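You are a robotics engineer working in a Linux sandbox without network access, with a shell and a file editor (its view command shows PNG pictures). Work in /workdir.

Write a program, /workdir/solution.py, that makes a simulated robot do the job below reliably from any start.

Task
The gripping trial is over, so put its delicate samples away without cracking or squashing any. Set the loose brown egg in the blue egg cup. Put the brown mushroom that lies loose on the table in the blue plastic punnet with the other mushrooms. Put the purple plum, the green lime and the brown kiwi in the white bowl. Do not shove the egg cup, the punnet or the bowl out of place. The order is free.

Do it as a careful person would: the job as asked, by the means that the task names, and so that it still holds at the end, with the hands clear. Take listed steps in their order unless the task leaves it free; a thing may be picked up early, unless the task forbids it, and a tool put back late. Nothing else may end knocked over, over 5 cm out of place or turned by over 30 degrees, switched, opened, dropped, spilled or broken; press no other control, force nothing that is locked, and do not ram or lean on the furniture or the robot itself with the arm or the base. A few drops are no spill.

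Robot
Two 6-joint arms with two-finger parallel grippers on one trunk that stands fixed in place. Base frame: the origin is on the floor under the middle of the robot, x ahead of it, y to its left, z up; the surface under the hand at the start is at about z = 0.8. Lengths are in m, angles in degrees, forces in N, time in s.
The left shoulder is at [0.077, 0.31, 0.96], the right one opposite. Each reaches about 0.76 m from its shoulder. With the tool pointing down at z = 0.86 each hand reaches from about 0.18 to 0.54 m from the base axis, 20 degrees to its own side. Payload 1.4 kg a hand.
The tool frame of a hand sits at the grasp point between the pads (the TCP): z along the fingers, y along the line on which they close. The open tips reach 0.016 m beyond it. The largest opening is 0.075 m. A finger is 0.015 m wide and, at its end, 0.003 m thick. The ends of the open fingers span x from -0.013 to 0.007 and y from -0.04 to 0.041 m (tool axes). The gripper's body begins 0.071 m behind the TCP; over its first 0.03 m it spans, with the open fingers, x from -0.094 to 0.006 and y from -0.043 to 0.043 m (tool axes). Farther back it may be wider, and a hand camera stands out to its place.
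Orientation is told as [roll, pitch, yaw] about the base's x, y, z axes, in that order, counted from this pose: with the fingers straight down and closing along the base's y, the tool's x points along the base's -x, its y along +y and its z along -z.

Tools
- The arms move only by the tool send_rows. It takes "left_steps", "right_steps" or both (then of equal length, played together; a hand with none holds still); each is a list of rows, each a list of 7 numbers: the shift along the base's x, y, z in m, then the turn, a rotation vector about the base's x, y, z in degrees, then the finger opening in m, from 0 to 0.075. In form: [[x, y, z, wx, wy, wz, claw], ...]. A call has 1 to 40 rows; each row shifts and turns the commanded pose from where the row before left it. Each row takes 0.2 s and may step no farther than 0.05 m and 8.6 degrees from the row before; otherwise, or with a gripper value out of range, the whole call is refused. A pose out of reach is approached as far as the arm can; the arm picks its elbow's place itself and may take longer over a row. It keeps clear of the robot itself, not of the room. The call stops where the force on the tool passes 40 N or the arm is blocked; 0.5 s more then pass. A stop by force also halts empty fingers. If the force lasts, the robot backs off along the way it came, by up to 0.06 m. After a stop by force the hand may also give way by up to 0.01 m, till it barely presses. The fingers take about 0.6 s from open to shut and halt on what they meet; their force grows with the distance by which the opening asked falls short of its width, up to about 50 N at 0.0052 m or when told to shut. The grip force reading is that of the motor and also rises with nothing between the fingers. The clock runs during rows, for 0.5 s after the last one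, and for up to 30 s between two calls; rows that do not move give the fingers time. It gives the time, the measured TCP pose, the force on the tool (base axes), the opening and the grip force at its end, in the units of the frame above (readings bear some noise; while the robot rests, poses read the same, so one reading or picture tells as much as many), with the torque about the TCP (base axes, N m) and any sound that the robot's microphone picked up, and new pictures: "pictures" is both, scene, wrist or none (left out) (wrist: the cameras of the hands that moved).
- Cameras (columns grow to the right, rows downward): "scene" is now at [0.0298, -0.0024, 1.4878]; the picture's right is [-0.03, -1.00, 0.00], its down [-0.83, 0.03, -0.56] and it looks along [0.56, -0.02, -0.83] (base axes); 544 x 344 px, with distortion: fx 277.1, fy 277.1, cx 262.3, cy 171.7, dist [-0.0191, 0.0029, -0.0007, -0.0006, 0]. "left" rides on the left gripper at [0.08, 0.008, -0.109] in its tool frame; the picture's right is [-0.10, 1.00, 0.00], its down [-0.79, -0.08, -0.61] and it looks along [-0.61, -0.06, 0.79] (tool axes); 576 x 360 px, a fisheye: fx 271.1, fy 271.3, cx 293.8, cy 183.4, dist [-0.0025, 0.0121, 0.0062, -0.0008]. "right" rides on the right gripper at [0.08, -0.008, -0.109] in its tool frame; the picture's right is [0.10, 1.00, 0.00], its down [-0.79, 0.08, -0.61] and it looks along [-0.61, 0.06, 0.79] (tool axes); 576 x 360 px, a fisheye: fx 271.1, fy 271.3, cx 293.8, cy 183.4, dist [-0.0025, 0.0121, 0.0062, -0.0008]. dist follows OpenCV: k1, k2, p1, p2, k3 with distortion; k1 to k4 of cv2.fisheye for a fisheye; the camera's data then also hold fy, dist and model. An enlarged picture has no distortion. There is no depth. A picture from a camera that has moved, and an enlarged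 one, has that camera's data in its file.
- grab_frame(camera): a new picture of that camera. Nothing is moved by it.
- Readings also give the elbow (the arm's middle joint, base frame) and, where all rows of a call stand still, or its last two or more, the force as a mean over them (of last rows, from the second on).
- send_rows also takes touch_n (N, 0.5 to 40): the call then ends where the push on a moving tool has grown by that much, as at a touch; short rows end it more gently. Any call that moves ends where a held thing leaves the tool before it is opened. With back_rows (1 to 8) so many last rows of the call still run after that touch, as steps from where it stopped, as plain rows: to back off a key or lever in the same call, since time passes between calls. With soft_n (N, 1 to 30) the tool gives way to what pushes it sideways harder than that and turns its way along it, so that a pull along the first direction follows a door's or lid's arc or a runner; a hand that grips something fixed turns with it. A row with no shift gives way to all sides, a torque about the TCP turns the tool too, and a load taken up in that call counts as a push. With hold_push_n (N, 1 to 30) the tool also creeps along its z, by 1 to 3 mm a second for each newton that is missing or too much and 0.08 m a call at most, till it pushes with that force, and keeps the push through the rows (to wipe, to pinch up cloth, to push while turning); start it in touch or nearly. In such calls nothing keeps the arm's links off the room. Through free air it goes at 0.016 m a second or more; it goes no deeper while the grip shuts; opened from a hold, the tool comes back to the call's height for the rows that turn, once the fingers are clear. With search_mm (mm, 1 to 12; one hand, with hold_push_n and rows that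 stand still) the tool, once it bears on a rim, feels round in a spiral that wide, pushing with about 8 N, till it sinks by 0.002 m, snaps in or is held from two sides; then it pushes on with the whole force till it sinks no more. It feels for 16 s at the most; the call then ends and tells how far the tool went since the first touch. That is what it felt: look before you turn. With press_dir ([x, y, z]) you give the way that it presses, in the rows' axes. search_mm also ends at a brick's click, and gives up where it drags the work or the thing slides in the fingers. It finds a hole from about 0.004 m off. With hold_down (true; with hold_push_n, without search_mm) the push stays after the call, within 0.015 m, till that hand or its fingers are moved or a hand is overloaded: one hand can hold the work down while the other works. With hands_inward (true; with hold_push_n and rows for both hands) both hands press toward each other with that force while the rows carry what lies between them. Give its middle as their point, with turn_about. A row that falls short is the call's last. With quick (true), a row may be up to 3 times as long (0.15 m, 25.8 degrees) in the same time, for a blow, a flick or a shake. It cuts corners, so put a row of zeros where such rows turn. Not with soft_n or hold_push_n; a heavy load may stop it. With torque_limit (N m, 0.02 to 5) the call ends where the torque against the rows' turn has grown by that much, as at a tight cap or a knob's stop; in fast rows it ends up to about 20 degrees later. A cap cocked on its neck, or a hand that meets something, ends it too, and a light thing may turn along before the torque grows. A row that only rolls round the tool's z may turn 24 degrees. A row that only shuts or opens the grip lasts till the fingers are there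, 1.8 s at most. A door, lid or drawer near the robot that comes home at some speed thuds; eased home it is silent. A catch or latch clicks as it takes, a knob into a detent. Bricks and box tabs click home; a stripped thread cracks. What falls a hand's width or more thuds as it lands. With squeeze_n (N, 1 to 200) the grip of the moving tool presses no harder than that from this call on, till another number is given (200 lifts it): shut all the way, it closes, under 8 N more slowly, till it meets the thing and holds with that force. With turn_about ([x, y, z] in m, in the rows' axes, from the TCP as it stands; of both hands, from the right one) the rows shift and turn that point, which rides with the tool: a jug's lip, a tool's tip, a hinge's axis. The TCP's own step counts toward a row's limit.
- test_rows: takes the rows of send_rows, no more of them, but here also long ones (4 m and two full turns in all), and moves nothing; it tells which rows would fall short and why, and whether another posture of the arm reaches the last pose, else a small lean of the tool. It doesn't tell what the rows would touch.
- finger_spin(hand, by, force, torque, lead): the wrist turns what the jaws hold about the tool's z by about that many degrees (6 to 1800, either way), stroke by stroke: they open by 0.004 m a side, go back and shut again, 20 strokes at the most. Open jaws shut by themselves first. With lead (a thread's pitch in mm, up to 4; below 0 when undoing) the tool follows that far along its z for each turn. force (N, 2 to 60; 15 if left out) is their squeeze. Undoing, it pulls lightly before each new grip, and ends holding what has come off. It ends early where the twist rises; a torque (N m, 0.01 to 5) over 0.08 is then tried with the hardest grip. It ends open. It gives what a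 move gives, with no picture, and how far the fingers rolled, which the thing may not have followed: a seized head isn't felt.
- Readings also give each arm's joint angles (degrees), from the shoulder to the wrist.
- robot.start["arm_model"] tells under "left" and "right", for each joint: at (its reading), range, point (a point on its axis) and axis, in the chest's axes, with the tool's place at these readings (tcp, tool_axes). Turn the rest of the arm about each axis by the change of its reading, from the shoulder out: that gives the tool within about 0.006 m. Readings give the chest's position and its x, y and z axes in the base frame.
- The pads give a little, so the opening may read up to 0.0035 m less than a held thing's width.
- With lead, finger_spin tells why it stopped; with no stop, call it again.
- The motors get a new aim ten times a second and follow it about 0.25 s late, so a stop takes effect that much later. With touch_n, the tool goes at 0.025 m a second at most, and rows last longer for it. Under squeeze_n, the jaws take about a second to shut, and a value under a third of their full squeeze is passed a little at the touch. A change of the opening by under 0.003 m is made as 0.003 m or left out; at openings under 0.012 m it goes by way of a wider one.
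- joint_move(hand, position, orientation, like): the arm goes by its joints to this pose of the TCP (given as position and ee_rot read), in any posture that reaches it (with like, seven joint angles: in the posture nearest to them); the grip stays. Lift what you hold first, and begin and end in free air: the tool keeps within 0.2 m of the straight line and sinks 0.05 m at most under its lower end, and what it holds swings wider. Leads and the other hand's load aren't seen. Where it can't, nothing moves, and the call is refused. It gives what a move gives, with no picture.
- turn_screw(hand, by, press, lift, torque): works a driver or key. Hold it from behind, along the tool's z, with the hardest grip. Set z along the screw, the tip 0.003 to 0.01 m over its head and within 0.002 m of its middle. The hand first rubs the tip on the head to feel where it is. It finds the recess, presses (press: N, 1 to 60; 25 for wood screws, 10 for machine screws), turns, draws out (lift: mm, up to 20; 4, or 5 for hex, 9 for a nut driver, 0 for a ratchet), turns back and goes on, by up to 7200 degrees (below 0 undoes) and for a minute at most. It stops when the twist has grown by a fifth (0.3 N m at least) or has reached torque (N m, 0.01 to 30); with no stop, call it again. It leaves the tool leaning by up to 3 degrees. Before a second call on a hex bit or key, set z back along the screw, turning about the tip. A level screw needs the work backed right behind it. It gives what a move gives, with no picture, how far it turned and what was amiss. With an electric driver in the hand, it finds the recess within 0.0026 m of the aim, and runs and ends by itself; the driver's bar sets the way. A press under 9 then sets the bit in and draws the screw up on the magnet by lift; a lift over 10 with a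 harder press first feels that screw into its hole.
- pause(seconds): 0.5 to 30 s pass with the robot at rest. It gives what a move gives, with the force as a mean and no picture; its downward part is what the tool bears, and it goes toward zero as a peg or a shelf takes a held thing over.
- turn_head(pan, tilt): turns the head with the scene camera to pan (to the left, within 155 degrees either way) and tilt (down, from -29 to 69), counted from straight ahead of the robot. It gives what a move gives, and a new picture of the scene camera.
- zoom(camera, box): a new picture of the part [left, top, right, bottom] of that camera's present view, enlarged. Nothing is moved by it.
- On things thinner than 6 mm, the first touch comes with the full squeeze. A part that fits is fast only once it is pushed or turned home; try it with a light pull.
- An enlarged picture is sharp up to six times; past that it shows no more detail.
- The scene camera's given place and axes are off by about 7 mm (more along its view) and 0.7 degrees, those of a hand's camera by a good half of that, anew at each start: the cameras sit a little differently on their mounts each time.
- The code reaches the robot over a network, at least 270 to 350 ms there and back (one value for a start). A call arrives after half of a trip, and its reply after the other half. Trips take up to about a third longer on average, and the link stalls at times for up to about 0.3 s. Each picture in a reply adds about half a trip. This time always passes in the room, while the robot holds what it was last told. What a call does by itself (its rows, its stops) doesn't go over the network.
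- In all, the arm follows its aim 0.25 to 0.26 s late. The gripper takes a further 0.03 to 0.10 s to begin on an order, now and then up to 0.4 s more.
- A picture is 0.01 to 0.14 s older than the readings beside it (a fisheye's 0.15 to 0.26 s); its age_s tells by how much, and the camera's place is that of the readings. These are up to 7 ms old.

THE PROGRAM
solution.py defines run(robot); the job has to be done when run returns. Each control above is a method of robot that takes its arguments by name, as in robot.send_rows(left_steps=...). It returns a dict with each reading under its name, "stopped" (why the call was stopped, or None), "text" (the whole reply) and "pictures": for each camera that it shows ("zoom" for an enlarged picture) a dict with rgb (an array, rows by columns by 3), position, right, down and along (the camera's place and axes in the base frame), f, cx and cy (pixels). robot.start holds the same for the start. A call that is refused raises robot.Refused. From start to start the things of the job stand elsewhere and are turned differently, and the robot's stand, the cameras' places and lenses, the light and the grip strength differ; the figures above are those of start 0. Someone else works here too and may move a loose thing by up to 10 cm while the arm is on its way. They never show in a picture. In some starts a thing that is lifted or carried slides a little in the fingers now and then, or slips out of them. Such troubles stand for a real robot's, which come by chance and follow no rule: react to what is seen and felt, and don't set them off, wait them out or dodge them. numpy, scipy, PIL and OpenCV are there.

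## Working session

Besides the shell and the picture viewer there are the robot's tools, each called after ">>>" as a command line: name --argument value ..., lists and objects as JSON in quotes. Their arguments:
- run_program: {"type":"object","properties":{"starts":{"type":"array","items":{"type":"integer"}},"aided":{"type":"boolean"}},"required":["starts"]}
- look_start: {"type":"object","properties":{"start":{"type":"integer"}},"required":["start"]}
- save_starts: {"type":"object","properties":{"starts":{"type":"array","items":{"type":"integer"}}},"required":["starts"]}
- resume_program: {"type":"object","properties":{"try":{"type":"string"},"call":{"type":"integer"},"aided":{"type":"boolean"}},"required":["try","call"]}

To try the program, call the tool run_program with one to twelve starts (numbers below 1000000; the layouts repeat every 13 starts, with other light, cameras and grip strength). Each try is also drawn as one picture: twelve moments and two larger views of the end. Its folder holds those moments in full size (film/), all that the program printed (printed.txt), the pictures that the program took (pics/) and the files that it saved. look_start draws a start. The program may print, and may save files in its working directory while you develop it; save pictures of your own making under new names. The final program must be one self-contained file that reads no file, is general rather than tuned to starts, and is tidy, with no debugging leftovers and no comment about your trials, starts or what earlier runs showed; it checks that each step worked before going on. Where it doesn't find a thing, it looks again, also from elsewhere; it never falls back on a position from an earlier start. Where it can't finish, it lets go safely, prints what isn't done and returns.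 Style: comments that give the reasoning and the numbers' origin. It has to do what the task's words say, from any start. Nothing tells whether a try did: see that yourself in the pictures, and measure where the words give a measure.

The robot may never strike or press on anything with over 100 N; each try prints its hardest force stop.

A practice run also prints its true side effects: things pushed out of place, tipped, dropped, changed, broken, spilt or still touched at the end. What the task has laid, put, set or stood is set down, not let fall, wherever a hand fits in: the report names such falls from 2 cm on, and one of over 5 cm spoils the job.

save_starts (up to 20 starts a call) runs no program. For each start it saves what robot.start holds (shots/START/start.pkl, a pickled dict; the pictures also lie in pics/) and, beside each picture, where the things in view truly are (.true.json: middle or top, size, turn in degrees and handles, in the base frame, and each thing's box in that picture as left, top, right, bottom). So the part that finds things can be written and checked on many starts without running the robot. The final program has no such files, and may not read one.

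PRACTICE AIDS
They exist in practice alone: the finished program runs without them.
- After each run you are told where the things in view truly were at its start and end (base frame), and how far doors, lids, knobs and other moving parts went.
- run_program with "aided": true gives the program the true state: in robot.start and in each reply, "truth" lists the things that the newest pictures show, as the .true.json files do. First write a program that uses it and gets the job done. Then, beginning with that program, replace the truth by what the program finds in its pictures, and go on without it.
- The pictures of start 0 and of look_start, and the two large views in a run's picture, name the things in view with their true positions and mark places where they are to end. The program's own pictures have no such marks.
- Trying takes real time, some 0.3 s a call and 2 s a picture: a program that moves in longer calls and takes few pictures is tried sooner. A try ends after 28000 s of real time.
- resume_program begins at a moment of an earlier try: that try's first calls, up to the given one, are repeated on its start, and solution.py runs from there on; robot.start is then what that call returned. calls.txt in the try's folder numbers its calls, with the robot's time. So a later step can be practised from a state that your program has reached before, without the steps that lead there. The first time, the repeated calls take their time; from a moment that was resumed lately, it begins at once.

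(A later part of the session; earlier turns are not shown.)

```bash
cd /workdir; cat src/b_see.py
```

```text
# ---------------------------------------------------------------------------------------------------
# Seeing
# ---------------------------------------------------------------------------------------------------

# Colours are told as logarithms (brightness, red/green, green/blue) less those of the table's wood.
# That takes out the light and the camera's cast, and leaves a shadow with nearly the wood's own hue.
WOOD = np.array([4.5, 0.20, 0.28])   # a first guess, which each picture improves
TINT = {EGG: (-0.28, 0.16, 0.04), MUSHROOM: (-0.90, 0.18, 0.10), KIWI: (-0.90, 0.13, 0.35),
        LIME: (-0.70, -0.27, 0.78), PLUM: (-1.00, 0.37, -0.30), FILLING: (-0.70, 0.18, 0.10)}
TINT_SPREAD = {EGG: (0.22, 0.05, 0.05), MUSHROOM: (0.22, 0.05, 0.06), KIWI: (0.35, 0.05, 0.09),
               LIME: (0.45, 0.12, 0.30), PLUM: (0.40, 0.13, 0.13), FILLING: (0.5, 0.1, 0.15)}
CLIPPED = 240   # from this level on, red no longer keeps step with the other channels
BOWL_VIEW = TABLE + 0.135   # to a camera below this height the bowl merges with the white wall behind it


@dataclass
class Outline:
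    """Rays from a camera that graze a thing, and how far the edge may be off (radians)."""
    origin: np.ndarray
    rays: np.ndarray
    blur: float
    traced: bool = False   # along the picture's edges, not along the end of a colour


@dataclass
class Lump:
    """A round part of a mask: the pixel at its middle and the radius of its largest circle in pixels."""
    mask: np.ndarray
    middle: np.ndarray
    radius: float


def disc(radius):
    size = 2 * max(1, round(radius)) + 1
    return cv2.getStructuringElement(cv2.MORPH_ELLIPSE, (size, size))


def gap_to(mask):
    """Each pixel's distance from the mask."""
    return cv2.distanceTransform((~mask).astype(np.uint8), cv2.DIST_L2, 5)


def filled(mask, radius):
    """The mask without cracks and holes (highlights, the white inside of the cup)."""
    return ndimage.binary_fill_holes(cv2.morphologyEx(mask.astype(np.uint8), cv2.MORPH_CLOSE, disc(radius)))


def cleaned(mask, radius):
    """The same, and without specks."""
    return filled(cv2.morphologyEx(mask.astype(np.uint8), cv2.MORPH_OPEN, disc(1)), radius)


def main_parts(mask, share):
    """The connected parts of a mask that have at least this share of the largest one's area."""
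    labels, _ = ndimage.label(mask)
    sizes = np.bincount(labels[mask], minlength=1)
    return mask & (sizes >= share * sizes.max())[labels]


class Picture:
    """A picture with its camera's geometry and its colours relative to the wood.

    A hand camera's place is taken from where the arm is believed to be, not from its raw readings.
    """

    def __init__(self, data, wood=WOOD, arm=None):
        self.arm = arm
        self.size = data["rgb"].shape[:2]
        self.f, self.centre = data["f"], np.array([data["cx"], data["cy"]])
        self.fisheye = data.get("model") == "fisheye"
        dist = list(data.get("dist", [0, 0]))
        # Radial distortion as a polynomial; the tangential part stays under half a pixel.
        self.bend = (dist[:4] if self.fisheye else dist[:2])[::-1] + [1.0]
        self.origin = np.array(data["position"])
        self.axes = np.array([data["right"], data["down"], data["along"]])
        self.held = None
        if arm:
            self.origin = arm.position + arm.twist @ (self.origin - arm.read_position) + arm.axes @ arm.mount
            self.axes = self.axes @ arm.twist.T
            self.held = arm.held and arm.held.out_of(arm.position, arm.axes)
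        # Blurring tames the grain; adding 6 keeps the grain of black parts from looking like colour.
        self.blur = 0.6 + self.f / 1500
        self.rgb = cv2.GaussianBlur(data["rgb"].astype(np.float32), (0, 0), self.blur)
        logs = np.log(self.rgb + 6)
        colour = np.dstack([logs.mean(2), logs[..., 0] - logs[..., 1], logs[..., 1] - logs[..., 2]])
        self.wood = self.wood_colour(colour, wood)
        self.light, self.red, self.yellow = np.moveaxis(colour - self.wood, 2, 0)
        self.hand = np.zeros(self.size, bool) if arm is None else self.hand_mask()

    def pixels(self, points):
        c = (np.asarray(points) - self.origin) @ self.axes.T
        off = np.hypot(c[..., 0], c[..., 1]) + 1e-9
        r = np.arctan2(off, c[..., 2]) if self.fisheye else off / np.maximum(c[..., 2], 0.2 * off)
        r = r * np.polyval(self.bend, np.minimum(r, 1.5) ** 2)
        return self.centre + self.f * c[..., :2] * (r / off)[..., None]

    def rays(self, pixels):
        p = (np.asarray(pixels, float) - self.centre) / self.f
        r = bent = length(p)[..., None] + 1e-9
        for _ in range(5):
            r = bent / np.polyval(self.bend, r ** 2)
        theta = r if self.fisheye else np.arctan(r)
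        return np.concatenate([p / bent * np.sin(theta), np.cos(theta)], -1) @ self.axes

    def on_level(self, pixels, height):
        """Where the pixels' rays meet a level plane (far away for rays that do not descend)."""
        rays = self.rays(pixels)
        return self.origin + rays * (height - self.origin[2]) / np.minimum(rays[..., 2:], -0.02)

    def scale(self, point):
        """Pixels per metre at a point."""
        way = np.asarray(point) - self.origin
        return self.f / (length(way) if self.fisheye else max(way @ self.axes[2], 0.03))

    def shows(self, points):
        """Which of the points lie in the frame and are not hidden by the hand."""
        u, v = self.pixels(points).round().astype(int).T
        inside = (u >= 0) & (u < self.size[1]) & (v >= 0) & (v < self.size[0])
        return inside & ~self.hand[v * inside, u * inside]

    def wood_colour(self, colour, guess):
        """The commonest hue near the guess among the pixels that look at the table in front of the robot.

        A camera keeps its cast while its exposure changes, so a hue that is once found is only touched up.
        """
        v, u = np.mgrid[0:self.size[0]:4, 0:self.size[1]:4]
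        spot = self.on_level(np.stack([u, v], -1), TABLE)
        on_table = (spot[..., 0] > 0.3) & (spot[..., 0] < 0.8) & (np.abs(spot[..., 1]) < 0.6)
        sample = colour[v, u][on_table & (self.rgb[v, u, 0] < CLIPPED)]
        wood = guess
        for window in (0.12, 0.08, 0.05) if guess is WOOD else (0.04,):
            near = sample[(np.abs(sample[:, 1:] - wood[1:]) < window).all(1)]
            if len(near) < 0.04 * u.size:
                return guess
            wood = np.median(near[near[:, 0] >= np.percentile(near[:, 0], 30)], 0)
        return wood

    def cover(self, points):
        """Mask of the convex body with these surface points."""
        corners = cv2.convexHull(np.clip(self.pixels(points), -3000, 3000).round().astype(np.int32))
        return cv2.fillConvexPoly(np.zeros(self.size, np.uint8), corners, 1).astype(bool)

    def hand_mask(self):
        arm = self.arm
        parts = [np.vstack(finger_edges(arm.opening, side, 0.005, FINGER[i:i + 2]))
                 for side in (1, -1) for i in range(len(FINGER) - 1)]
        parts.append(np.array([(x, y, -0.058) for x in (FINGER_FRONT, -0.098) for y in np.linspace(-0.07, 0.07, 9)]))
        return np.any([self.cover(arm.position + part @ arm.axes.T) for part in parts], 0)

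    def blue(self):
        # Blue plastic lies near (-0.75, -0.75); the bluest wall or floor stays above a sum of -0.75.
        return (self.red + self.yellow < -0.8) & (self.yellow < -0.4) & ~self.hand

    def white(self):
        # The bowl lies near (-0.15, -0.17) and is bright; shadows that come near that hue are dark.
        return (self.red < -0.06) & (self.yellow < -0.06) & (self.light > -0.45) & ~self.blue() & ~self.hand

    def produce(self):
        # Egg, mushroom, kiwi and plum are redder than wood by 0.13 or more: the edge is at half that.
        # The lime is greener than the yellow mat behind the things, and less bright.
        green = (self.yellow - 2 * self.red - 0.5 * np.maximum(self.light, 0) > 0.55) & (self.yellow > 0.05)
        brown = self.red + 0.12 * np.abs(self.yellow) * (self.red > 0.02) > 0.08
        mask = brown | green
        if self.held:   # its side towards the palm is black
            near = gap_to(self.cover(self.held.points(SPARSE))) < 0.015 * self.scale(self.held.position)
            mask |= near & (self.light < -1.6) & ~self.blue()
        return mask & ~self.hand

    def glaring(self):
        """Where red is clipped, egg and wood look alike."""
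        return (self.rgb[..., 0] > CLIPPED) & (self.red + self.yellow > -0.2)

    def bare(self):
        """Wood, lit or in shadow."""
        return (np.abs(self.red + 0.02) < 0.09) & (np.abs(self.yellow + 0.02) < 0.14) & (self.light > -1.2)

    def vacancy(self, thing):
        """The share of a thing, less a margin of 8 mm, in whose place the wood or the yellow mat shows."""
        points = thing.points(COLOURED)
        points = points - 0.008 * unit(points - points.mean(0))
        u, v = self.pixels(points[self.shows(points)]).round().astype(int).T
        # Shadows do not count: the shaded inside of a white vessel has much the same colour.
        ground = (self.yellow > -0.1) & (self.light > -0.5) & ~self.produce() & ~self.white()
        if thing.name in (EGG, CUP):
            ground &= ~self.glaring()
        return ground[v, u].sum() / len(points)

    def lumps(self, mask, least):
        """Split a mask into round lumps of at least this radius in pixels, also where they touch.

        Each lump grows from the deepest point that is left.
        """
        mask = cleaned(mask, self.f / 300)
        labels, _ = ndimage.label(mask)
        left = gap_to(~np.pad(mask, 1))[1:-1, 1:-1].copy()
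        v, u = np.indices(self.size, np.float32)
        seeds = []
        while len(seeds) < 24 and left.max() >= least:
            row, column = np.unravel_index(left.argmax(), self.size)
            radius, own = float(left[row, column]), labels == labels[row, column]
            gap = np.hypot(u - column, v - row) - radius
            left[own & (gap < 0.2 * radius + 0.6 * left)] = 0
            seeds.append((np.where(own & (gap < 0.8 * radius), gap, np.inf), np.array([column, row]), radius))
        nearest = np.min([gap for gap, _, _ in seeds] + [np.full(self.size, 1e9)], 0)
        return [Lump(gap == nearest, middle, radius) for gap, middle, radius in seeds]

    def tint_misfit(self, mask, name):
        """How unlike the named thing's colour a lump is, in squared standard deviations."""
        if self.held and name == self.held.name:
            return 0.0
        tint = np.array([np.median(channel[mask]) for channel in (self.light, self.red, self.yellow)])
        return float((((tint - TINT[name]) / TINT_SPREAD[name]) ** 2).sum())

    def unhidden(self, pixels, hidden):
        """Which pixels are clear of the frame, the hand and the hidden part, by what their outlines may be off."""
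        gap = gap_to(np.pad((self.hand | hidden)[1:-1, 1:-1], 1, constant_values=True))
        return ndimage.map_coordinates(gap, np.moveaxis(pixels, -1, 0)[::-1], order=0) > 2 + self.f / 110

    def outline(self, mask, hidden=False):
        """The mask's true edge: not where the hand, the frame or something hidden cuts it, nor its dents."""
        if mask.sum() < 20:
            return None
        contours, _ = cv2.findContours(mask.astype(np.uint8), cv2.RETR_EXTERNAL, cv2.CHAIN_APPROX_NONE)
        edge = np.vstack(contours)[:, 0]
        # The edge runs half a pixel outside the middles of the mask's last pixels.
        rays = self.rays(edge + 0.5 * unit(edge - edge.mean(0) + 1e-6))
        convex = graze(rays, rays)[0] > -2.0 / self.f
        kept = convex & self.unhidden(edge, hidden)
        count = round(80 * kept.mean())
        if count < 12:
            return None
        return Outline(self.origin, rays[kept][np.linspace(0, kept.sum() - 1, count).astype(int)], self.blur / self.f)

    def trace(self, thing, reach, hidden):
        """The smooth path of most contrast within `reach` metres of a thing's silhouette (dynamic programming)."""
        corners = cv2.convexHull(self.pixels(thing.points(SILHOUETTE)).astype(np.float32))[:, 0]
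        corners = np.vstack([corners, corners[:1]])
        way = np.concatenate([[0], np.cumsum(length(np.diff(corners, axis=0)))])
        ring = np.column_stack([np.interp(np.arange(80) * way[-1] / 80, way, part) for part in corners.T])
        outward = unit((np.roll(ring, -1, 0) - np.roll(ring, 1, 0))[:, ::-1] * [1, -1])
        reach = max(reach * self.scale(thing.position), 3)
        offsets = np.arange(-reach, reach, self.blur / 2)
        pixels = (ring[:, None] + offsets[:, None] * outward[:, None]).astype(np.float32)
        visible = self.unhidden(pixels, hidden)
        # Scaled so that a sharp edge gives its height in grey levels; grain gives about 5.
        slopes = np.gradient(cv2.remap(self.rgb, pixels, None, cv2.INTER_LINEAR), axis=1)
        contrast = 6 * visible * length(slopes)
        if thing.name in (CUP, PUNNET):   # the blue has to end there, not begin as round the cup's white inside
            contrast *= slopes[..., 0] > slopes[..., 2]
        bends = ((offsets[:, None] - offsets) / (0.35 * way[-1] / 80)) ** 2
        total, choices = np.zeros(len(offsets)), []
        for gain in np.tile(np.log1p(contrast / 8), (3, 1)):   # of three laps, the middle one has no loose ends
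            choices.append((total - bends).argmax(1))
            total = (total - bends).max(1) + gain
        path = [total.argmax()]
        for choice in choices[:0:-1]:
            path.append(choice[path[-1]])
        picks = np.arange(80), np.array(path[::-1][80:160])
        kept = contrast[picks] > 12
        if kept.sum() < max(20, 0.5 * visible[picks].sum()):
            return None
        return Outline(self.origin, self.rays(pixels[picks][kept]), self.blur / self.f, traced=True)


def assign(costs, limit):
    """The cheapest pairing of rows with columns, as {row: column}; no pair may cost more than the limit."""
    costs = np.array(costs, float)
    if not costs.size:
        return {}
    pairs = zip(*linear_sum_assignment(np.minimum(costs, limit)))
    return {row: column for row, column in pairs if costs[row, column] < limit}


def recognise(picture, things, gate):
    """Outlines of those things that show within `gate` metres of where they are expected, by name."""
    things = things + [picture.held] if picture.held else things
    things = [thing for thing in things if picture.shows(thing.points(SPARSE)).mean() > 0.2]
    distance = {thing.name: length(thing.position - picture.origin) for thing in things}
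    masks = {}

    round_ones = [thing for thing in things if thing.name in TINT]
    if round_ones:
        radii = [picture.scale(thing.position) * np.median(RADII[thing.name]) for thing in round_ones]
        lumps = picture.lumps(picture.produce(), max(3, 0.45 * min(radii)))
        # Besides its colour and place, a lump's size tells; a half hidden one may look much smaller.
        costs = [[picture.tint_misfit(lump.mask, thing.name) / 4
                  + 9 * (length(lump.middle - picture.pixels(thing.position)) / picture.scale(thing.position)
                         / gate) ** 2
                  + (np.log(lump.radius / radius) / (0.15 if lump.radius > radius else 0.3)) ** 2
                  for lump in lumps] for thing, radius in zip(round_ones, radii)]
        masks = {round_ones[i].name: lumps[j].mask for i, j in assign(costs, 16).items()}

    # Cup and punnet share one colour: each blue pixel goes to the one that is expected nearer to it.
    vessels = {thing.name: thing for thing in things if thing.name in VESSELS}
    gaps = {name: gap_to(picture.cover(thing.points(SPARSE))) / picture.scale(thing.position)
            for name, thing in vessels.items()}
    blue = cleaned(picture.blue(), picture.f / 300)
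    for name, gap in gaps.items():
        if name != BOWL:
            nearest = np.min([gaps[other] for other in gaps if other != BOWL], 0)
            masks[name] = main_parts(blue & (gap == nearest) & (gap < gate), 0.15)
        elif picture.origin[2] > BOWL_VIEW:
            masks[name] = main_parts(cleaned(picture.white(), picture.f / 300) & (gap < gate), 0.15)

    outlines = {}
    for name, mask in masks.items():
        if name in (CUP, PUNNET):
            hidden = blue & ~mask
        else:
            hidden = np.any([masks[other] for other in masks if distance[other] < distance[name]]
                            + [np.zeros_like(mask)], 0)
        if name in gaps:
            hidden = hidden | (gaps[name] >= gate)
        if name != FILLING and (outline := picture.outline(mask, hidden)):
            outlines[name] = outline
    return outlines


def graze(rays, body):
    """How far each ray passes outside the silhouette of a convex body (points told from the rays' origin).

    Also gives the silhouette's outward normal and the point on the ray there.
    """
    middle = unit(body.mean(0))
    across = unit(np.cross(middle, np.eye(3)[np.abs(middle).argmin()]))
    flat = body @ np.stack([across, np.cross(middle, across)], 1) / np.maximum(body @ middle, 1e-3)[:, None]
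    first = body[cv2.convexHull(flat.astype(np.float32), returnPoints=False)[:, 0]]
    second = np.roll(first, -1, 0)
    normals = unit(np.cross(second, first) + 1e-15)
    side = (rays @ normals.T).argmax(1)
    first, second, normals = first[side], second[side], normals[side]
    before, after = length(np.cross(rays, first)), length(np.cross(rays, second))
    depth = (length(first) * after + length(second) * before + 1e-12) / (before + after + 1e-12)
    return depth * (rays * normals).sum(1), normals, depth[:, None] * rays


def edge_miss(thing, origin, rays, swell, traced):
    """The same for a thing's outline.  A colour that ends on a vessel's wall is no miss, and has no normal."""
    miss, normal, place = graze(rays, thing.points(SILHOUETTE if traced else COLOURED) - origin)
    outside = miss > swell
    if thing.name in WALLED and not traced:
        miss[outside], normal[outside], place[outside] = graze(rays[outside], thing.points(WALLED) - origin)
    telling = ~outside | (miss > swell)
    return (miss - swell) * telling, normal * telling[:, None], place


@dataclass
class Fit:
    things: list
    misses: list          # for each thing, the median miss of its newest outline (m)
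    shift: np.ndarray     # how the camera had to be moved
    twist: np.ndarray     # and turned about the pivot
    cost: float


def fit(things, spreads, pivot=np.zeros(3), camera_spread=np.zeros(6)):
    """Move and turn things, and the camera, until their shapes fill their outlines (robust Gauss-Newton).

    A spread says how far a guess may be off along and about the base's axes (m, radians).  The newest
    outlines are all from the one camera.  Older ones may be offset, so they only tell how a thing is turned.
    """
    # Each row of unknowns is a shift, a turn and a swell: a colour may end a millimetre outside or inside an
    # edge, while a traced edge is as true as the shape.
    rows = [[*camera_spread, 0.0]] + [[*spread, 0.0] for spread in spreads]
    links = []
    for i, thing in enumerate(things, 1):
        for age, outline in enumerate(thing.outlines):
            noise = 0.0003 + 0.7 * outline.blur * length(thing.position - outline.origin)
            links.append((i, len(rows) if age else 0, len(rows), outline, noise))
            swell = ROUGHNESS.get(thing.name, 0.0002) if outline.traced else 0.001
            rows.append([0.015 * bool(age)] * 3 + [0.0] * 3 + [np.hypot(noise - 0.0003, swell)])
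    spread = np.array(rows)
    x = np.zeros_like(spread)   # in units of the spreads

    def posed(i, change):
        thing = things[i - 1]
        return replace(thing, position=thing.position + change[i, :3], axes=turn(change[i, 3:6]) @ thing.axes)

    for coarse in [*np.geomspace(0.012, 0.0005, 14), 0, 0, 0, 0]:
        change = x * spread
        slopes, misses, weights, medians, cost = [], [], [], [], 0.0
        for i, camera, own, outline, noise in links:
            thing, twist, centre = posed(i, change), turn(change[camera, 3:6]), pivot + change[camera, :3]
            origin = centre + twist @ (outline.origin - pivot)
            miss, normal, place = edge_miss(thing, origin, outline.rays @ twist.T, change[own, 6], outline.traced)
            slope = np.zeros((len(miss), *x.shape))
            slope[:, i, :6] = -np.hstack([normal, np.cross(origin + place - thing.position, normal)])
            slope[:, camera, :6] = np.hstack([normal, np.cross(origin + place - centre, normal)])
            slope[:, own, 6] = -length(normal)
            # Cauchy's loss lets stray parts of an edge go; about five neighbouring rays share one error.
            tolerance = max(coarse, noise)
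            stray = 1 + (miss / (1.5 * tolerance)) ** 2
            slopes.append((slope * spread).reshape(len(miss), -1))
            misses.append(miss)
            weights.append(1 / (5 * tolerance ** 2 * stray))
            cost += 1.5 ** 2 / 5 * np.log(stray).sum()
            if camera == 0:
                medians.append(float(np.median(np.abs(miss))))
        # The same loss on the things' places lets one go that has been moved, rather than the camera.
        trust = np.ones_like(x)
        trust[1:len(things) + 1, :2] = 1 / (1 + (x[1:len(things) + 1, :2] ** 2).sum(1, keepdims=True) / 4)
        slope, miss, weight = np.vstack(slopes), np.concatenate(misses), np.concatenate(weights)
        normal_matrix = slope.T @ (weight[:, None] * slope) + np.diag(trust.ravel())
        x -= np.linalg.solve(normal_matrix, slope.T @ (weight * miss) + (trust * x).ravel()).reshape(x.shape)
    change = x * spread
    return Fit([posed(i + 1, change) for i in range(len(things))], medians, change[0, :3], turn(change[0, 3:6]),
               cost + (trust * x ** 2).sum())


def sharpened(picture, thing, outline, others):
    """A thing's outline along the picture's own edges, if they fit its shape; else the one by colour, if any.

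    Colour ends a millimetre or two inside a glossy edge, which would put the cup a centimetre too far away,
    and in an overexposed picture the egg has the wood's colour.
    """
    nearer = [other.points(SPARSE) for other in others
              if length(other.position - picture.origin) < length(thing.position - picture.origin)]
    hidden = np.any([picture.cover(points) for points in nearer if picture.shows(points).any()] + [picture.hand], 0)
    spread = np.array([0.01, 0.01, 0.01, 0.05, 0.05, 0.05]) if thing.name in VESSELS else [0.01] * 3 + [0.2] * 3
    best, most = outline, 0
    for traced in (outline, picture.trace(thing, 0.012, hidden)):
        posed = thing
        for _ in range(2):
            if traced:
                posed = fit([replace(posed, outlines=(traced,))], [spread]).things[0]
                traced = picture.trace(posed, 0.003, hidden)
        if traced:
            miss = graze(traced.rays, posed.points(SILHOUETTE) - picture.origin)[0]
            agreeing = (np.abs(miss - np.median(miss)) < 0.001).sum()
            if agreeing > max(most, 0.7 * len(miss)):
                best, most = traced, agreeing
    return best


def resting_spread(name, across):
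    """Spread of a thing that rests on the table: it can slide, and swing round unless it is round."""
    swing = {CUP: 0.0, BOWL: 0.0, MUSHROOM: 0.0, PUNNET: 0.08}.get(name, 0.4)
    tip = 0.0 if name in VESSELS else 0.1
    return np.array([across, across, 0.0003 if name in VESSELS else 0.001, tip, tip, swing])


def best_lie(thing, across):
    """Fit a thing from each way that it can lie on the table, and return the best Fit."""
    level = [(heading, 0, 0.0) for heading in range(0, 180, 45)]
    lies = {KIWI: level, LIME: level, PUNNET: [(heading, 0, 0.0) for heading in range(0, 180, 15)],
            # An egg lies with its thin end dipping by about 10 degrees, unless it leans on something.
            EGG: [(heading, dip, doubt) for heading in range(0, 360, 45)
                  for dip, doubt in ((10, 0.0), (45, 6.0), (-40, 6.0))],
            PLUM: [(0, 90, 0.0)] + [(heading, 0, 3.0) for heading in range(0, 180, 45)],
            MUSHROOM: [(0, 0, 0.0)] + [(heading, 65, 6.0) for heading in range(0, 360, 45)]}
    fits = []
    for heading, dip, doubt in lies.get(thing.name, [(0, 0, 0.0)]):
        axes = Rotation.from_euler("ZY", [heading, dip], degrees=True).as_matrix()
        height = TABLE - (SPARSE[thing.name] @ axes[2]).min()
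        spread = resting_spread(thing.name, across)
        if doubt:
            spread[2:] = 0.002, 0.3, 0.3, 0.4
        result = fit([replace(thing, position=np.array([*thing.position[:2], height]), axes=axes)], [spread])
        fits.append(replace(result, cost=result.cost + doubt))
    return min(fits, key=lambda result: result.cost)


def camera_mount(picture, arm):
    """How far a hand camera sits from its given place (tool axes), found from the fingers' outlines.

    The score is the contrast across the expected outline: the fingers are darker than their background.
    """
    def contrast(shifts):
        total = -0.01 * ((shifts / 0.004) ** 2).sum(1)   # the mounts vary by about 4 mm
        for side in (1, -1):
            _, outer, inner, _ = finger_edges(arm.opening, side, 0.003, FINGER[:4])
            rim = np.vstack([outer[::-1], resample([(FINGER_FRONT, *inner[0, 1:]), inner[0]], 0.003)[:-1], inner])
            pixels = picture.pixels(arm.position + (rim - shifts[:, None]) @ arm.axes.T)
            outward = unit(np.gradient(pixels, axis=1)[..., ::-1] * [-side, side])
            outside, inside = (ndimage.map_coordinates(picture.light, (pixels + way * outward).T[::-1], order=1)
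                               for way in (1.5, -1.5))
            total = total + np.tanh((outside - inside) / 0.6).mean(0) / 2
        return total

    best = np.zeros(3)
    for step, reach in ((0.0015, 8), (0.0005, 3), (0.0002, 2)):
        shifts = best + step * (np.indices([2 * reach + 1] * 3).reshape(3, -1).T - reach)
        best = shifts[contrast(shifts).argmax()]
    return best
```

```bash
cd /workdir; cat dev/plan.py; echo ------; cat dev/sl.py; echo ------; cat dev/rw.py; echo -----; cat dev/n.sh; echo ----; cat dev/tail.py; echo; cat dev/build.py; ls runs | tail -30
```

```text
from lib import *
class R0:
    def __init__(s,k): s.start=pickle.load(open(f'/workdir/shots/{k}/start.pkl','rb'))
def hpr(R):
    e = Rotation.from_matrix(R @ DOWN.T).as_euler('ZXY', degrees=True); return np.array([e[0], -e[2], e[1]]).round(0).astype(int)
def truth(k):
    W={}
    for j in (k%13,k%13+13,k%13+26):
      for t in json.load(open(f'/workdir/shots/{j}/pics/000_scene.true.json'))['things']:
        if t['name'] in NM and NM[t['name']] not in W:
            T=list(true_things([t]).values())[0];n=T.name;h=d=0
            if n==EGG: h,d=t['yaw']-90,t['tilt']-90
            elif 'corners' in t:
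                c=np.array(t['corners']);e=max(c[1]-c[0],c[2]-c[1],key=np.linalg.norm);h=np.degrees(np.arctan2(e[1],e[0]));d=90*(n==PLUM)
            T.axes=Rotation.from_euler('ZY',[h,d],degrees=True).as_matrix();W[n]=T
    return W
FILL=[Thing(FILLING,np.array([x,y,19])/1000) for x,y in((-22,63),(20,35),(-25,-61),(5,-25),(42,-30))]
def job_of(k):
    job=Job(R0(k));job.things=truth(k);job.contents={PUNNET:list(FILL),BOWL:[],CUP:[]};return job
if __name__=='__main__':
  for k in range(13):
    job=job_of(k);s=f'{k}'
    for name in HOME:
        if name not in job.things or HOME[name] not in job.things: s+=f' {name}?';continue
        t0=time.process_time();c=[job.cost_with(a,name) for a in job.arms];dt=time.process_time()-t0;arm=job.arms[np.argmin(c)];s+=f' | {name[:4]} {arm.side[0]}{min(c):.0f}'
        if not np.isfinite(min(c)): s+=f' g{min(job.grasps(a,name).least() for a in job.arms):.0f}';continue
        P,A=job.grasps(arm,name).best('');held=job.things.pop(name).into(P,A)
        if job.placings(arm,held).least()>60: s+=" REGRASP";continue
        P2,A2=job.placings(arm,held).best("");t=held.out_of(P2,A2).into(job.things[HOME[name]].position,np.eye(3));job.contents[HOME[name]].append(t)
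        s+=f' {hpr(A) if name==EGG else hpr(A)[1]}>{hpr(A2) if name==EGG else hpr(A2)[1]} {(t.position*1000).round().astype(int)}'
    print(s,f'{dt:.1f}s')
  a=job.arms[0]
  for x,h,p in((.42,0,20),(.52,-55,35)): print(a.slack(np.array([x,.28,1.0]),orientations([h],[p])[0]))
  print(a.slack(np.array([.26,.62,.98]),orientations([55],[12])[0]))
------
import re,glob,sys,numpy as np,pickle
np.set_printoptions(precision=1,suppress=True)
from collections import defaultdict
D=defaultdict(list)
for d in sorted(glob.glob('/workdir/runs/*')):
    if d.split('/')[-1][:3]<sys.argv[1]: continue
    try: txt=open(d+'/notes.txt').read()
    except: continue
    cur=None;seqs=[]
    for l in txt.split('\n'):
        if m:=re.match(r'#(\d+) TOOK (\w+) opening ([\d.]+) held \[(.*?)\]',l): cur=[m[2],int(m[1]),[np.array(m[4].split(),float)]];seqs.append(cur)
        elif (m:=re.search(r' look .* held\[(.*?)\]',l)) and cur: cur[2].append(np.array(m[1].split(),float))
    for name,n,h in seqs:
        h=np.array(h)
        if len(h)>1:
            D[name].append(np.r_[h[0,[0,2]],h[1,[0,2]],h[-1,[0,2]]])
            j=np.abs(np.diff(h[:,[0,2]],axis=0))
            if j[0].max()>5.5 or (len(j)>1 and j[1:].max()>3): print(d.split('/')[-1],name,n,*[x[[0,2]] for x in h])
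for k,v in D.items(): v=np.array(v);print(k,len(v),'planned x,z',v[:,:2].mean(0),v[:,:2].std(0),'first look',v[:,2:4].mean(0),v[:,2:4].std(0),'max z',v[:,[3,5]].max(0))
------
from lib import *
from plan import hpr
log=load(sys.argv[1]);T={}
for n,(k,kw,r) in enumerate(log):
    new={NM[t['name']]:t for t in r.get('truth') or [] if t['name'] in NM and t['centre'][0]<.95};T.update(new)
    if int(sys.argv[2])<=n<=int(sys.argv[3]):
        tr=[(np.array(new[x]['centre'])*1000).round().tolist()+[new[x].get('tilt')] for x in sys.argv[4:] if x in new]
        if k=='send_rows':
            s='left' if 'left_steps' in kw else 'right'
            P,A,o=tool_of(r,s);rows=np.array(kw[s+'_steps']);print(n,r['time'],len(rows),(rows[:,:3].sum(0)*1000).round(),'claw',rows[-1,6].round(3),(P*1000).round(),hpr(A),o,r[s+'_grasp_force'],np.round(r[s+'_ft_force']),r['stopped'],r.get('sound') or '',*tr)
        elif tr: print(n,k,*tr)
-----
#!/bin/bash
# usage: n.sh RUN [grep pattern]
grep -v "  fit " /workdir/runs/*$1/notes.txt | sed 's/  */ /g; s/ cpu[0-9.]*//; s/\[ /[/g; s/ \]/]/g' | grep -E "${2:-.}" | cut -c1-${3:-210}
----


# ======== development only ========
import pickle, time, traceback
np.set_printoptions(precision=1, suppress=True, linewidth=170)
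_run = run
LOG, TXT, CAP = [], [], 420
def note(*a): TXT.append(' '.join(str(x) for x in a))
_NM={'egg':EGG,'egg cup':CUP,'brown mushroom':MUSHROOM,'mushroom punnet':PUNNET,'plum':PLUM,'cereal bowl':BOWL,'lime':LIME,'kiwi':KIWI}
class Rec:
    def __init__(s, robot): s.r, s.start, s.Refused, s.truth, s.t, s.n = robot, robot.start, robot.Refused, {}, 0, 0; LOG.append(('start', {}, robot.start))
    def __getattr__(s, k):
        def call(**kw):
            if s.n > CAP: raise KeyboardInterrupt('too many calls')
            r = getattr(s.r, k)(**kw); LOG.append((k, kw, r)); s.t = r.get('time', s.t); s.n += 1
            for t in r.get('truth') or []:
                if t['name'] in _NM and t['centre'][0] < 0.95: s.truth[_NM[t['name']]] = t
            return r
        return call
def hpr(R):
    e = Rotation.from_matrix(R @ DOWN.T).as_euler('ZXY', degrees=True); return np.array([e[0], -e[2], e[1]]).round(0)
def _wrap(cls, name, after):
    f = getattr(cls, name)
    def g(self, *a, **k):
        t = time.process_time()
        try: r = f(self, *a, **k)
        except Setback as e: note(f'#{getattr(self.robot, "n", 0)} !', name, e); raise
        after(self, a, r, time.process_time() - t); return r
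    setattr(cls, name, g)
def _true(j, n):
    t = j.robot.truth.get(n)
    if t is None: return None
    p = np.array(t['centre'])
    if n in VESSELS: p[2] = TABLE
    if n == MUSHROOM: p[2] += 0.0048
    return p
def _err(j, t):
    p = _true(j, t.name); return '' if p is None else f'err{(t.position - p) * 1000}'
def _lie(t): a = t.axes[:, 0]; return f'h{np.degrees(np.arctan2(a[1], a[0])):.0f}/d{-np.degrees(np.arcsin(a[2])):.0f}'
SAID = {}
def _survey(j, a, r, dt):
    note(f'#{j.robot.n} t={j.robot.t:.0f} SURVEY cpu{dt:.1f} done', sorted(j.done()), {k: len(v) for k, v in j.contents.items()})
    for t in j.everything():
        if t.name in j.things and length(SAID.get(t.name, 0) - t.position) > 1e-4: SAID[t.name] = t.position; note('     ', t.name, t.position * 1000, _lie(t), _err(j, t))
def _look(j, a, r, dt):
    arm, f = a[0], (a[1:] or [None])[0]
    s = f'#{j.robot.n} t={j.robot.t:.0f} look {arm.side} {f} cpu{dt:.1f} at{arm.position * 1000}{hpr(arm.axes)} shift{arm.shift * 1000} twist{turn_between(np.eye(3), arm.twist)}'
    if f: s += f' {_lie(j.things[f])} {_err(j, j.things[f])}'
    if arm.held: s += f' held{arm.held.position * 1000} {_err(j, arm.held.out_of(arm.position, arm.axes))}'
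    note(s)
_fit, TWICE = fit, []
def fit(things, *a):
    r = _fit(things, *a)
    if len(a) > 1 and (TWICE.append(0) or len(TWICE) % 2 == 0): note('        fit', ' '.join(f'{t.name[:5]}:{len(t.outlines[0].rays)}/{m * 1000:.1f}/{length(t.position - g.position) * 1000:.0f}' for t, g, m in zip(r.things, things, r.misses)))
    return r
_wrap(Job, 'survey', _survey); _wrap(Job, 'look', _look)
def _appr(j, a, r, dt):
    arm = a[0]
    note(f'#{j.robot.n} t={j.robot.t:.0f} ARRIVED {a[1]} cpu{dt:.1f} at{arm.position * 1000}{hpr(arm.axes)}')
    if VERBOSE: j.robot.grab_frame(camera=arm.side)
    if arm.held:
        h = arm.held.out_of(arm.position, arm.axes); note('      release', h.position * 1000, _lie(h), _err(j, h), 'true', _true(j, h.name) is not None and _true(j, h.name) * 1000, j.robot.truth.get(h.name, {}).get('tilt'))
_wrap(Job, 'approach', _appr)
_wrap(Job, 'cost_with', lambda j, a, r, dt: note('   cost', a[0].side, a[1], round(r, 1), f'cpu{dt:.1f}'))
_wrap(Job, 'take', lambda j, a, r, dt: note(f'#{j.robot.n} TOOK', a[1], 'opening', a[0].opening, 'held', a[0].held.position * 1000))
_step = Job.step
def step(j):
    try: return _step(j)
    except Setback as e: note('  !! step', e); raise
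    except Exception: note(traceback.format_exc()); print(traceback.format_exc()[-500:]); raise
Job.step = step
def _insp(j, a, r, dt):
    v = j.things[a[0]]; e = _true(j, a[0]); e = 0 if e is None else v.position - e
    note(f'#{j.robot.n} inspect', a[0], 'hand' if a[1].arm else 'head', len(j.contents[a[0]]), *[f'{t.name}{t.position * 1000}{_err(j, t.out_of(v.position - e, np.eye(3)))}' for t in j.contents[a[0]] if t.name != FILLING])
_wrap(Job, 'inspect', _insp)
_wrap(Picture, 'vacancy', lambda p, a, r, dt: r > 0.1 and note('      vacancy', 'hand' if p.arm else 'head', a[0].name, round(r, 2)))
VERBOSE = False
def run(robot):
    global VERBOSE
    VERBOSE = 'truth' in robot.start
    t = time.time()
    try: _run(Rec(robot))
    except BaseException: note(traceback.format_exc()); print(traceback.format_exc()[-600:])
    finally:
        note('real', round(time.time() - t))
        for k, kw, r in LOG:
            for p in r.get('pictures', {}).values():
                if isinstance(p['rgb'], np.ndarray): p['rgb'] = cv2.imencode('.png', p['rgb'])[1].tobytes()
        pickle.dump(LOG, open('log.pkl', 'wb')); open('notes.txt', 'w').write('\n'.join(TXT) + '\n')
        pickle.dump(STATES, open('states.pkl', 'wb'))
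STATES = {}
def _plain(t): return t and (t.name, t.position, t.axes, [(o.origin, o.rays, o.blur, o.traced) for o in t.outlines])
def _snap(name):
    f = getattr(Job, name)
    def g(j, *a):
        STATES[j.robot.n + 1] = dict(call=name, side=a and a[0].side, focus=(a[1:] or [None])[0], things=[_plain(t) for t in j.things.values()],
            contents={k: [_plain(t) for t in v] for k, v in j.contents.items()}, handled=set(j.handled), last_seen=dict(j.last_seen), truth=dict(j.robot.truth),
            arms={m.side: {**{k: v for k, v in vars(m).items() if k not in ('robot', 'kinematics', 'taken')}, 'held': _plain(m.held)} for m in j.arms})
        return f(j, *a)
    setattr(Job, name, g)
_snap('look'); _snap('survey')

import glob,sys
src=''.join(open(f).read() for f in sorted(glob.glob('/workdir/src/[a-y]_*.py')))
if sys.argv[1:]!=['clean']: src+=open('/workdir/dev/tail.py').read()
open('/workdir/solution.py','w').write(src);compile(src,'s','exec')
014_start43
014_start44
014_start45
014_start46
014_start47
015_start48
015_start49
015_start50
015_start51
015_start52
015_start53
015_start54
015_start55
015_start56
015_start57
015_start58
015_start59
016_start59
017_start60
017_start61
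017_start62
017_start63
017_start64
017_start65
017_start66
017_start67
017_start68
017_start69
017_start70
017_start71
```

```bash
cd /workdir; for r in 017_start62 017_start63 017_start68; do echo == $r; dev/n.sh $r 'TOOK|!|ARRIVED|held' 170 | tail -22; done
```

```text
== 017_start62
#29 t=36 ARRIVED kiwi at[516. -79.6 829.1][65. 20. -0.]
#32 TOOK kiwi opening 0.0493 held [-5.6 0. 4.6]
#35 t=48 look right bowl at[657.5 -160.1 947.3][13. 50. -1.] shift[0.2 -6.2 -1.2] twist[-0.8 -0.7 1.3] h0/d-0 err[1.5 -7.7 -0.] held[-6.5 -0.2 5.4] err[2.6 -8.4 -1.2]
#36 t=55 ARRIVED bowl at[694.2 -150.6 846.4][13. 52. 0.]
#54 t=83 ARRIVED lime at[476.1 -220.4 826.][-5. 5. -0.]
#57 TOOK lime opening 0.0454 held [-2.6 0. 1.8]
#60 t=95 look right bowl at[625.4 -187.8 938.5][29. 43. -0.] shift[2. -8.7 -0.5] twist[-0.4 -1.3 1.2] h0/d-0 err[2.4 -8.9 0.1] held[-2.3 0.5 1.5] err[3.5 -10. -1.]
#61 t=100 ARRIVED bowl at[646.4 -171.3 851.9][28. 44. 0.]
#79 t=129 ARRIVED plum at[657.2 -360.1 826.2][-40. 45. -0.]
#83 TOOK plum opening 0.0482 held [-6.5 0. 1.]
#86 t=141 look right bowl at[606. -117. 971.9][-32. 52. -0.] shift[2.4 -9.9 -0.7] twist[-0.7 0.2 1.3] h0/d-0 err[3.3 -8.1 0.] held[-8.7 0.3 3.] err[6.6 -10.9 -0.]
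#89 t=149 ARRIVED bowl at[632.1 -128.7 870.3][-32. 52. -1.]
#111 t=183 ARRIVED mushroom at[524.4 10.5 826.][-30. 30. -0.]
#114 TOOK mushroom opening 0.0464 held [-5.4 0. 3.2]
#115 ! approach the mushroom slipped out of the fingers
 !! step the mushroom slipped out of the fingers
#142 t=249 ARRIVED egg at[524.4 213.4 825.5][85. -15. 0.]
#145 TOOK egg opening 0.0418 held [4.6 0. 3.8]
#149 t=266 look left egg cup at[598. 304.7 937.7][3. 62. 2.] shift[-5.7 -17.4 1.6] twist[3. -3.4 -0.8] h0/d-0 err[2.7 -14.9 -0.] held[2.6 0.2 3.6] err[-3. -15. -2.3]
#152 t=269 look left egg cup at[647.8 305.3 905.5][0. 62. 1.] shift[-4.2 -18. 3.4] twist[3.6 -2.9 -0.6] h0/d-0 err[2.2 -14.7 -0.1] held[3.1 0.5 3.8] err[-1.3 -15.1 -1.]
#154 t=274 ARRIVED egg cup at[644.1 306.6 875.3][1. 62. -0.]
== 017_start63
#97 t=183 look right bowl at[575.7 -114.5 909.][18. 29. -2.] shift[8.9 11.9 -0.1] twist[0.3 -3.5 -2.] h0/d-0 err[8.9 11.8 0.] held[0.4 0.2 0.5] err[9.5 11.7 -1.6]
#98 t=188 ARRIVED bowl at[599.4 -107.8 852.2][20. 35. 0.]
#120 t=227 ARRIVED plum at[568.7 -389.4 830.6][-15. 20. 0.]
#123 TOOK plum opening 0.0468 held [-5. 0. 0.6]
#126 t=239 look right bowl at[613.6 -147.6 930.8][35. 45. 2.] shift[7.5 14.8 1.2] twist[0.3 -1.8 -2.1] h0/d-0 err[8.4 14.9 0.1] held[-4.7 0.5 0.9] err[9.6 16. -0.6]
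#127 t=244 ARRIVED bowl at[640.4 -125.9 876.6][35. 44. 0.]
#150 t=280 ARRIVED mushroom at[478. 108. 827.2][-0. 5. 0.]
#153 TOOK mushroom opening 0.0464 held [-3.1 0. 0.3]
#156 t=291 look left punnet at[550.7 86.3 923.8][-8. 20. 1.] shift[7.8 9.3 -16.5] twist[5.8 3. -1.4] h1/d-0 err[7.5 3. 0.2] held[-3.2 0.1 0.8] err[6. -1.1 -2.7]
#158 t=296 look left punnet at[559.3 83. 858.6][-8. 18. 0.] shift[9.3 8.3 -15.2] twist[5.6 3.8 -1.7] h1/d-0 err[7.2 3.2 0.3] held[-3.2 -0.1 1.7] err[7.8 0.3 -1.8]
#160 t=301 ARRIVED punnet at[565.4 82.4 827.9][-8. 20. 0.]
#182 t=344 ARRIVED egg at[618.5 183.9 834.5][90. -0. -14.]
#185 TOOK egg opening 0.0422 held [-2.1 0. 8.9]
#186 ! approach the egg slipped out of the fingers
 !! step the egg slipped out of the fingers
#204 t=383 ARRIVED egg at[572.2 194.9 824.6][-80. 35. 0.]
#207 TOOK egg opening 0.0407 held [-6.3 0. 7.2]
#211 t=407 look left egg cup at[550.4 324. 953.6][107. -55. -1.] shift[13.4 -9.9 -5.7] twist[1.8 2.9 -1.7] h0/d-0 err[7.7 4.4 -0.] held[-3. -0.7 16.2] err[-47.3 130.3 9.8
#214 t=410 look left egg cup at[605.7 309.4 900.3][110. -58. 0.] shift[15.2 -7.1 -7.8] twist[1.5 3.4 -1.5] h0/d-0 err[7.6 3. -0.] held[-16.9 -2.9 28.6] err[11.5 113.1 -61
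#217 t=413 look left egg cup at[600.3 308.7 912.8][109. -66. 0.] shift[16.7 -8.3 -7.6] twist[1.4 3.2 -1.3] h0/d-0 err[7.4 4.7 -0.] held[-20.6 -1.9 35.6] err[7.8 103.4 -52
#220 t=416 look left egg cup at[598.9 319.2 925.9][109. -70. -0.] shift[17.9 -8.5 -7.5] twist[0.8 3.2 -1.2] h0/d-0 err[6.2 4.4 -0.] held[-20.1 -2. 35.7] err[7.9 111.6 -37
#223 t=421 ARRIVED egg cup at[596.6 318.9 899.5][109. -70. -0.]
== 017_start68
#86 t=149 ARRIVED bowl at[592.9 -67.7 865.3][-24. 52. -1.]
#107 ! look the bowl is not where it was
#107 ! approach the bowl is not where it was
#107 ! take the bowl is not where it was
 !! step the bowl is not where it was
#119 ! look the bowl is not where it was
#119 ! approach the bowl is not where it was
#119 ! take the bowl is not where it was
 !! step the bowl is not where it was
#133 t=226 ARRIVED egg at[620.7 357.8 825.6][-0. 35. -0.]
#136 TOOK egg opening 0.0412 held [-1.9 0. 7.2]
#140 t=246 look left egg cup at[571.5 472.4 941.][134. -51. 1.] shift[2. -5.1 1.8] twist[-4.8 0.2 1.1] h0/d-0 err[0.7 -7.3 -0.] held[-1.5 -1.4 6.7] err[0.3 -7.7 -1.4]
#143 t=250 look left egg cup at[636.8 435.9 891.9][133. -49. 0.] shift[-0.3 -2.6 1.4] twist[-4.5 0.4 0.7] h0/d-0 err[1.5 -8.7 -0.1] held[-2.1 -1.5 7.3] err[1.6 -8.1 -0.5]
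#145 t=254 ARRIVED egg cup at[637.9 435.4 879.7][133. -50. -1.]
#166 t=286 ARRIVED mushroom at[526.1 209.2 829.4][-20. 15. 0.]
#169 ! take the mushroom slipped out of the fingers
 !! step the mushroom slipped out of the fingers
#184 t=318 ARRIVED mushroom at[526.1 209.2 826.6][-15. 10. -0.]
#187 TOOK mushroom opening 0.0434 held [-5.2 0. 0.2]
#190 t=329 look left punnet at[599.2 168.9 928.9][-16. 27. 0.] shift[5.8 -0.6 -11.8] twist[-2.1 3.6 0.] h1/d-0 err[0.7 -6.3 0.2] held[-5.7 0. 2.7] err[3.2 -7.7 -4.7]
#193 t=335 look left punnet at[618.7 157.8 858.][-15. 28. -0.] shift[6. 0.6 -11.3] twist[-2.7 3.5 -0.2] h2/d-0 err[-0.1 -7.3 0.2] held[-5.9 0. 4.4] err[4.8 -8.1 -4.9]
#197 t=342 ARRIVED punnet at[617.5 156.2 827.1][-15. 28. -0.]
```

```bash
cd /workdir/dev; python rw.py 017_start62 108 118 mushroom; echo; python rw.py 017_start63 178 190 egg; echo; python rw.py 017_start68 163 172 mushroom; cat ../runs/017_start63/calls.txt | sed -n 180,190p | cut -c1-200; ls ../runs/017_start63 ../runs/017_start63/film
```

```text
108 grab_frame [531.0, 16.0, 819.0, 0]
109 zoom [531.0, 16.0, 819.0, 0]
110 grab_frame [531.0, 16.0, 819.0, 0]
111 182.9 6 [ -6.  -4. -40.] claw 0.068 [520.  22. 829.] [-27  28  -3] 0.068 0.1 [ 5. -2.  1.] None  [531.0, 16.0, 819.0, 0]
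112 grab_frame [531.0, 16.0, 819.0, 0]
113 185.9 1 [0. 0. 0.] claw 0.0 [519.  22. 828.] [-27  27  -3] 0.0464 2.2 [-0.  0.  2.] None  [530.0, 15.0, 819.0, 0]
114 189.6 14 [  3.  -2. 104.] claw 0.0 [520.  22. 917.] [-27  27  -3] 0.0464 3.0 [-1.  0. -2.] None  [531.0, 14.0, 908.0, 0]
115 193.7 10 [102.  66.  -8.] claw 0.0 [623.  84. 924.] [-3 42 -2] 0.0259 0.0 [ 6. -3.  2.] stopped in row 10 (left hand): the held thing left the tool; the commanded pose is now the measured one  [669.0, 85.0, 828.0, 110]
116 194.9 1 [0. 0. 0.] claw 0.048 [623.  84. 923.] [-3 42 -2] 0.0482 0.1 [ 0. -1. -0.] None  [669.0, 85.0, 828.0, 110]
117 201.4 28 [-365.  534.   59.] claw 0.048 [260. 620. 980.] [55 12  0] 0.0482 0.0 [3. 4. 2.] None  [669.0, 85.0, 828.0, 110]
118 turn_head [669.0, 85.0, 828.0, 110]

178 339.0 6 [ 29. -15. -50.] claw 0.064 [622. 183. 888.] [ 94  -6 -19] 0.063 0.0 [5. 0. 0.] None  [613.0, 182.0, 825.0, 51]
179 grab_frame [613.0, 182.0, 825.0, 51]
180 zoom [613.0, 182.0, 825.0, 51]
181 grab_frame [613.0, 182.0, 825.0, 51]
182 343.9 7 [-10.  -5. -49.] claw 0.064 [614. 178. 852.] [ 94  -6 -19] 0.063 0.1 [ 1. -0.  3.] None  [613.0, 182.0, 825.0, 51]
183 grab_frame [613.0, 182.0, 825.0, 51]
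184 346.8 1 [0. 0. 0.] claw 0.0 [614. 178. 851.] [ 94  -6 -19] 0.0422 6.5 [0. 1. 1.] None  [613.0, 182.0, 825.0, 52]
185 351.0 17 [ -1.   0. 128.] claw 0.0 [608. 178. 962.] [ 94  -6 -18] 0.0422 6.3 [ 8. -2.  2.] None  [602.0, 183.0, 932.0, 52]
186 352.7 16 [-28. 172. -18.] claw 0.0 [601. 202. 947.] [ 96 -10 -14] 0.0342 0.0 [-0.  0. -1.] stopped in row 4 (left hand): the held thing left the tool; the commanded pose is now the measured one 
187 353.9 1 [0. 0. 0.] claw 0.056 [601. 201. 947.] [ 96 -10 -14] 0.0561 0.1 [-2.  0. -0.] None 
188 359.2 22 [-344.  420.   35.] claw 0.056 [260. 622. 979.] [55 12  0] 0.0561 0.0 [3. 4. 2.] None 

163 grab_frame [525.0, 214.0, 819.0, 0]
164 zoom [525.0, 214.0, 819.0, 0]
165 grab_frame [525.0, 214.0, 819.0, 0]
166 285.7 5 [  3.   4. -40.] claw 0.068 [523. 215. 834.] [-21  17   4] 0.0689 0.1 [-3.  0.  1.] None  [525.0, 214.0, 819.0, 0]
167 grab_frame [525.0, 214.0, 819.0, 0]
168 288.9 1 [0. 0. 0.] claw 0.0 [523. 216. 832.] [-21  17   4] 0.0452 4.9 [-2. -0. -0.] None  [527.0, 218.0, 819.0, 0]
169 292.9 18 [  3.  -1. 118.] claw 0.0 [524. 216. 912.] [-21  18   4] 0.0211 0.1 [-3.  0. -1.] stopped in row 11 (left hand): the held thing left the tool; the commanded pose is now the measured one  [528.0, 217.0, 819.0, 0]
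170 294.1 1 [0. 0. 0.] claw 0.043 [524. 216. 912.] [-21  18   4] 0.043 0.1 [ 2. -0.  0.] None  [528.0, 217.0, 819.0, 0]
171 295.4 2 [ 0. -0. 26.] claw 0.043 [524. 216. 936.] [-21  18   4] 0.043 0.0 [-10.   3.  -3.] None  [528.0, 217.0, 819.0, 0]
172 300.3 20 [-267.  401.   45.] claw 0.043 [258. 617. 979.] [55 12  0] 0.043 0.0 [5. 6. 3.] None  [528.0, 217.0, 819.0, 0]
180 339.9 s zoom
181 341.0 s grab_frame
182 343.9 s send_rows
183 344.2 s grab_frame
184 346.8 s send_rows
185 351.0 s send_rows
186 352.7 s send_rows
187 353.9 s send_rows
188 359.2 s send_rows
189 360.5 s turn_head
190 361.1 s zoom
../runs/017_start63:
calls.txt
film
film.png
log.pkl
notes.txt
pics
printed.txt
solution.py
states.pkl

../runs/017_start63/film:
00_0s.png
01_36s.png
02_66s.png
03_98s.png
04_132s.png
05_169s.png
06_208s.png
07_261s.png
08_326s.png
09_360s.png
10_400s.png
11_440s.png
```

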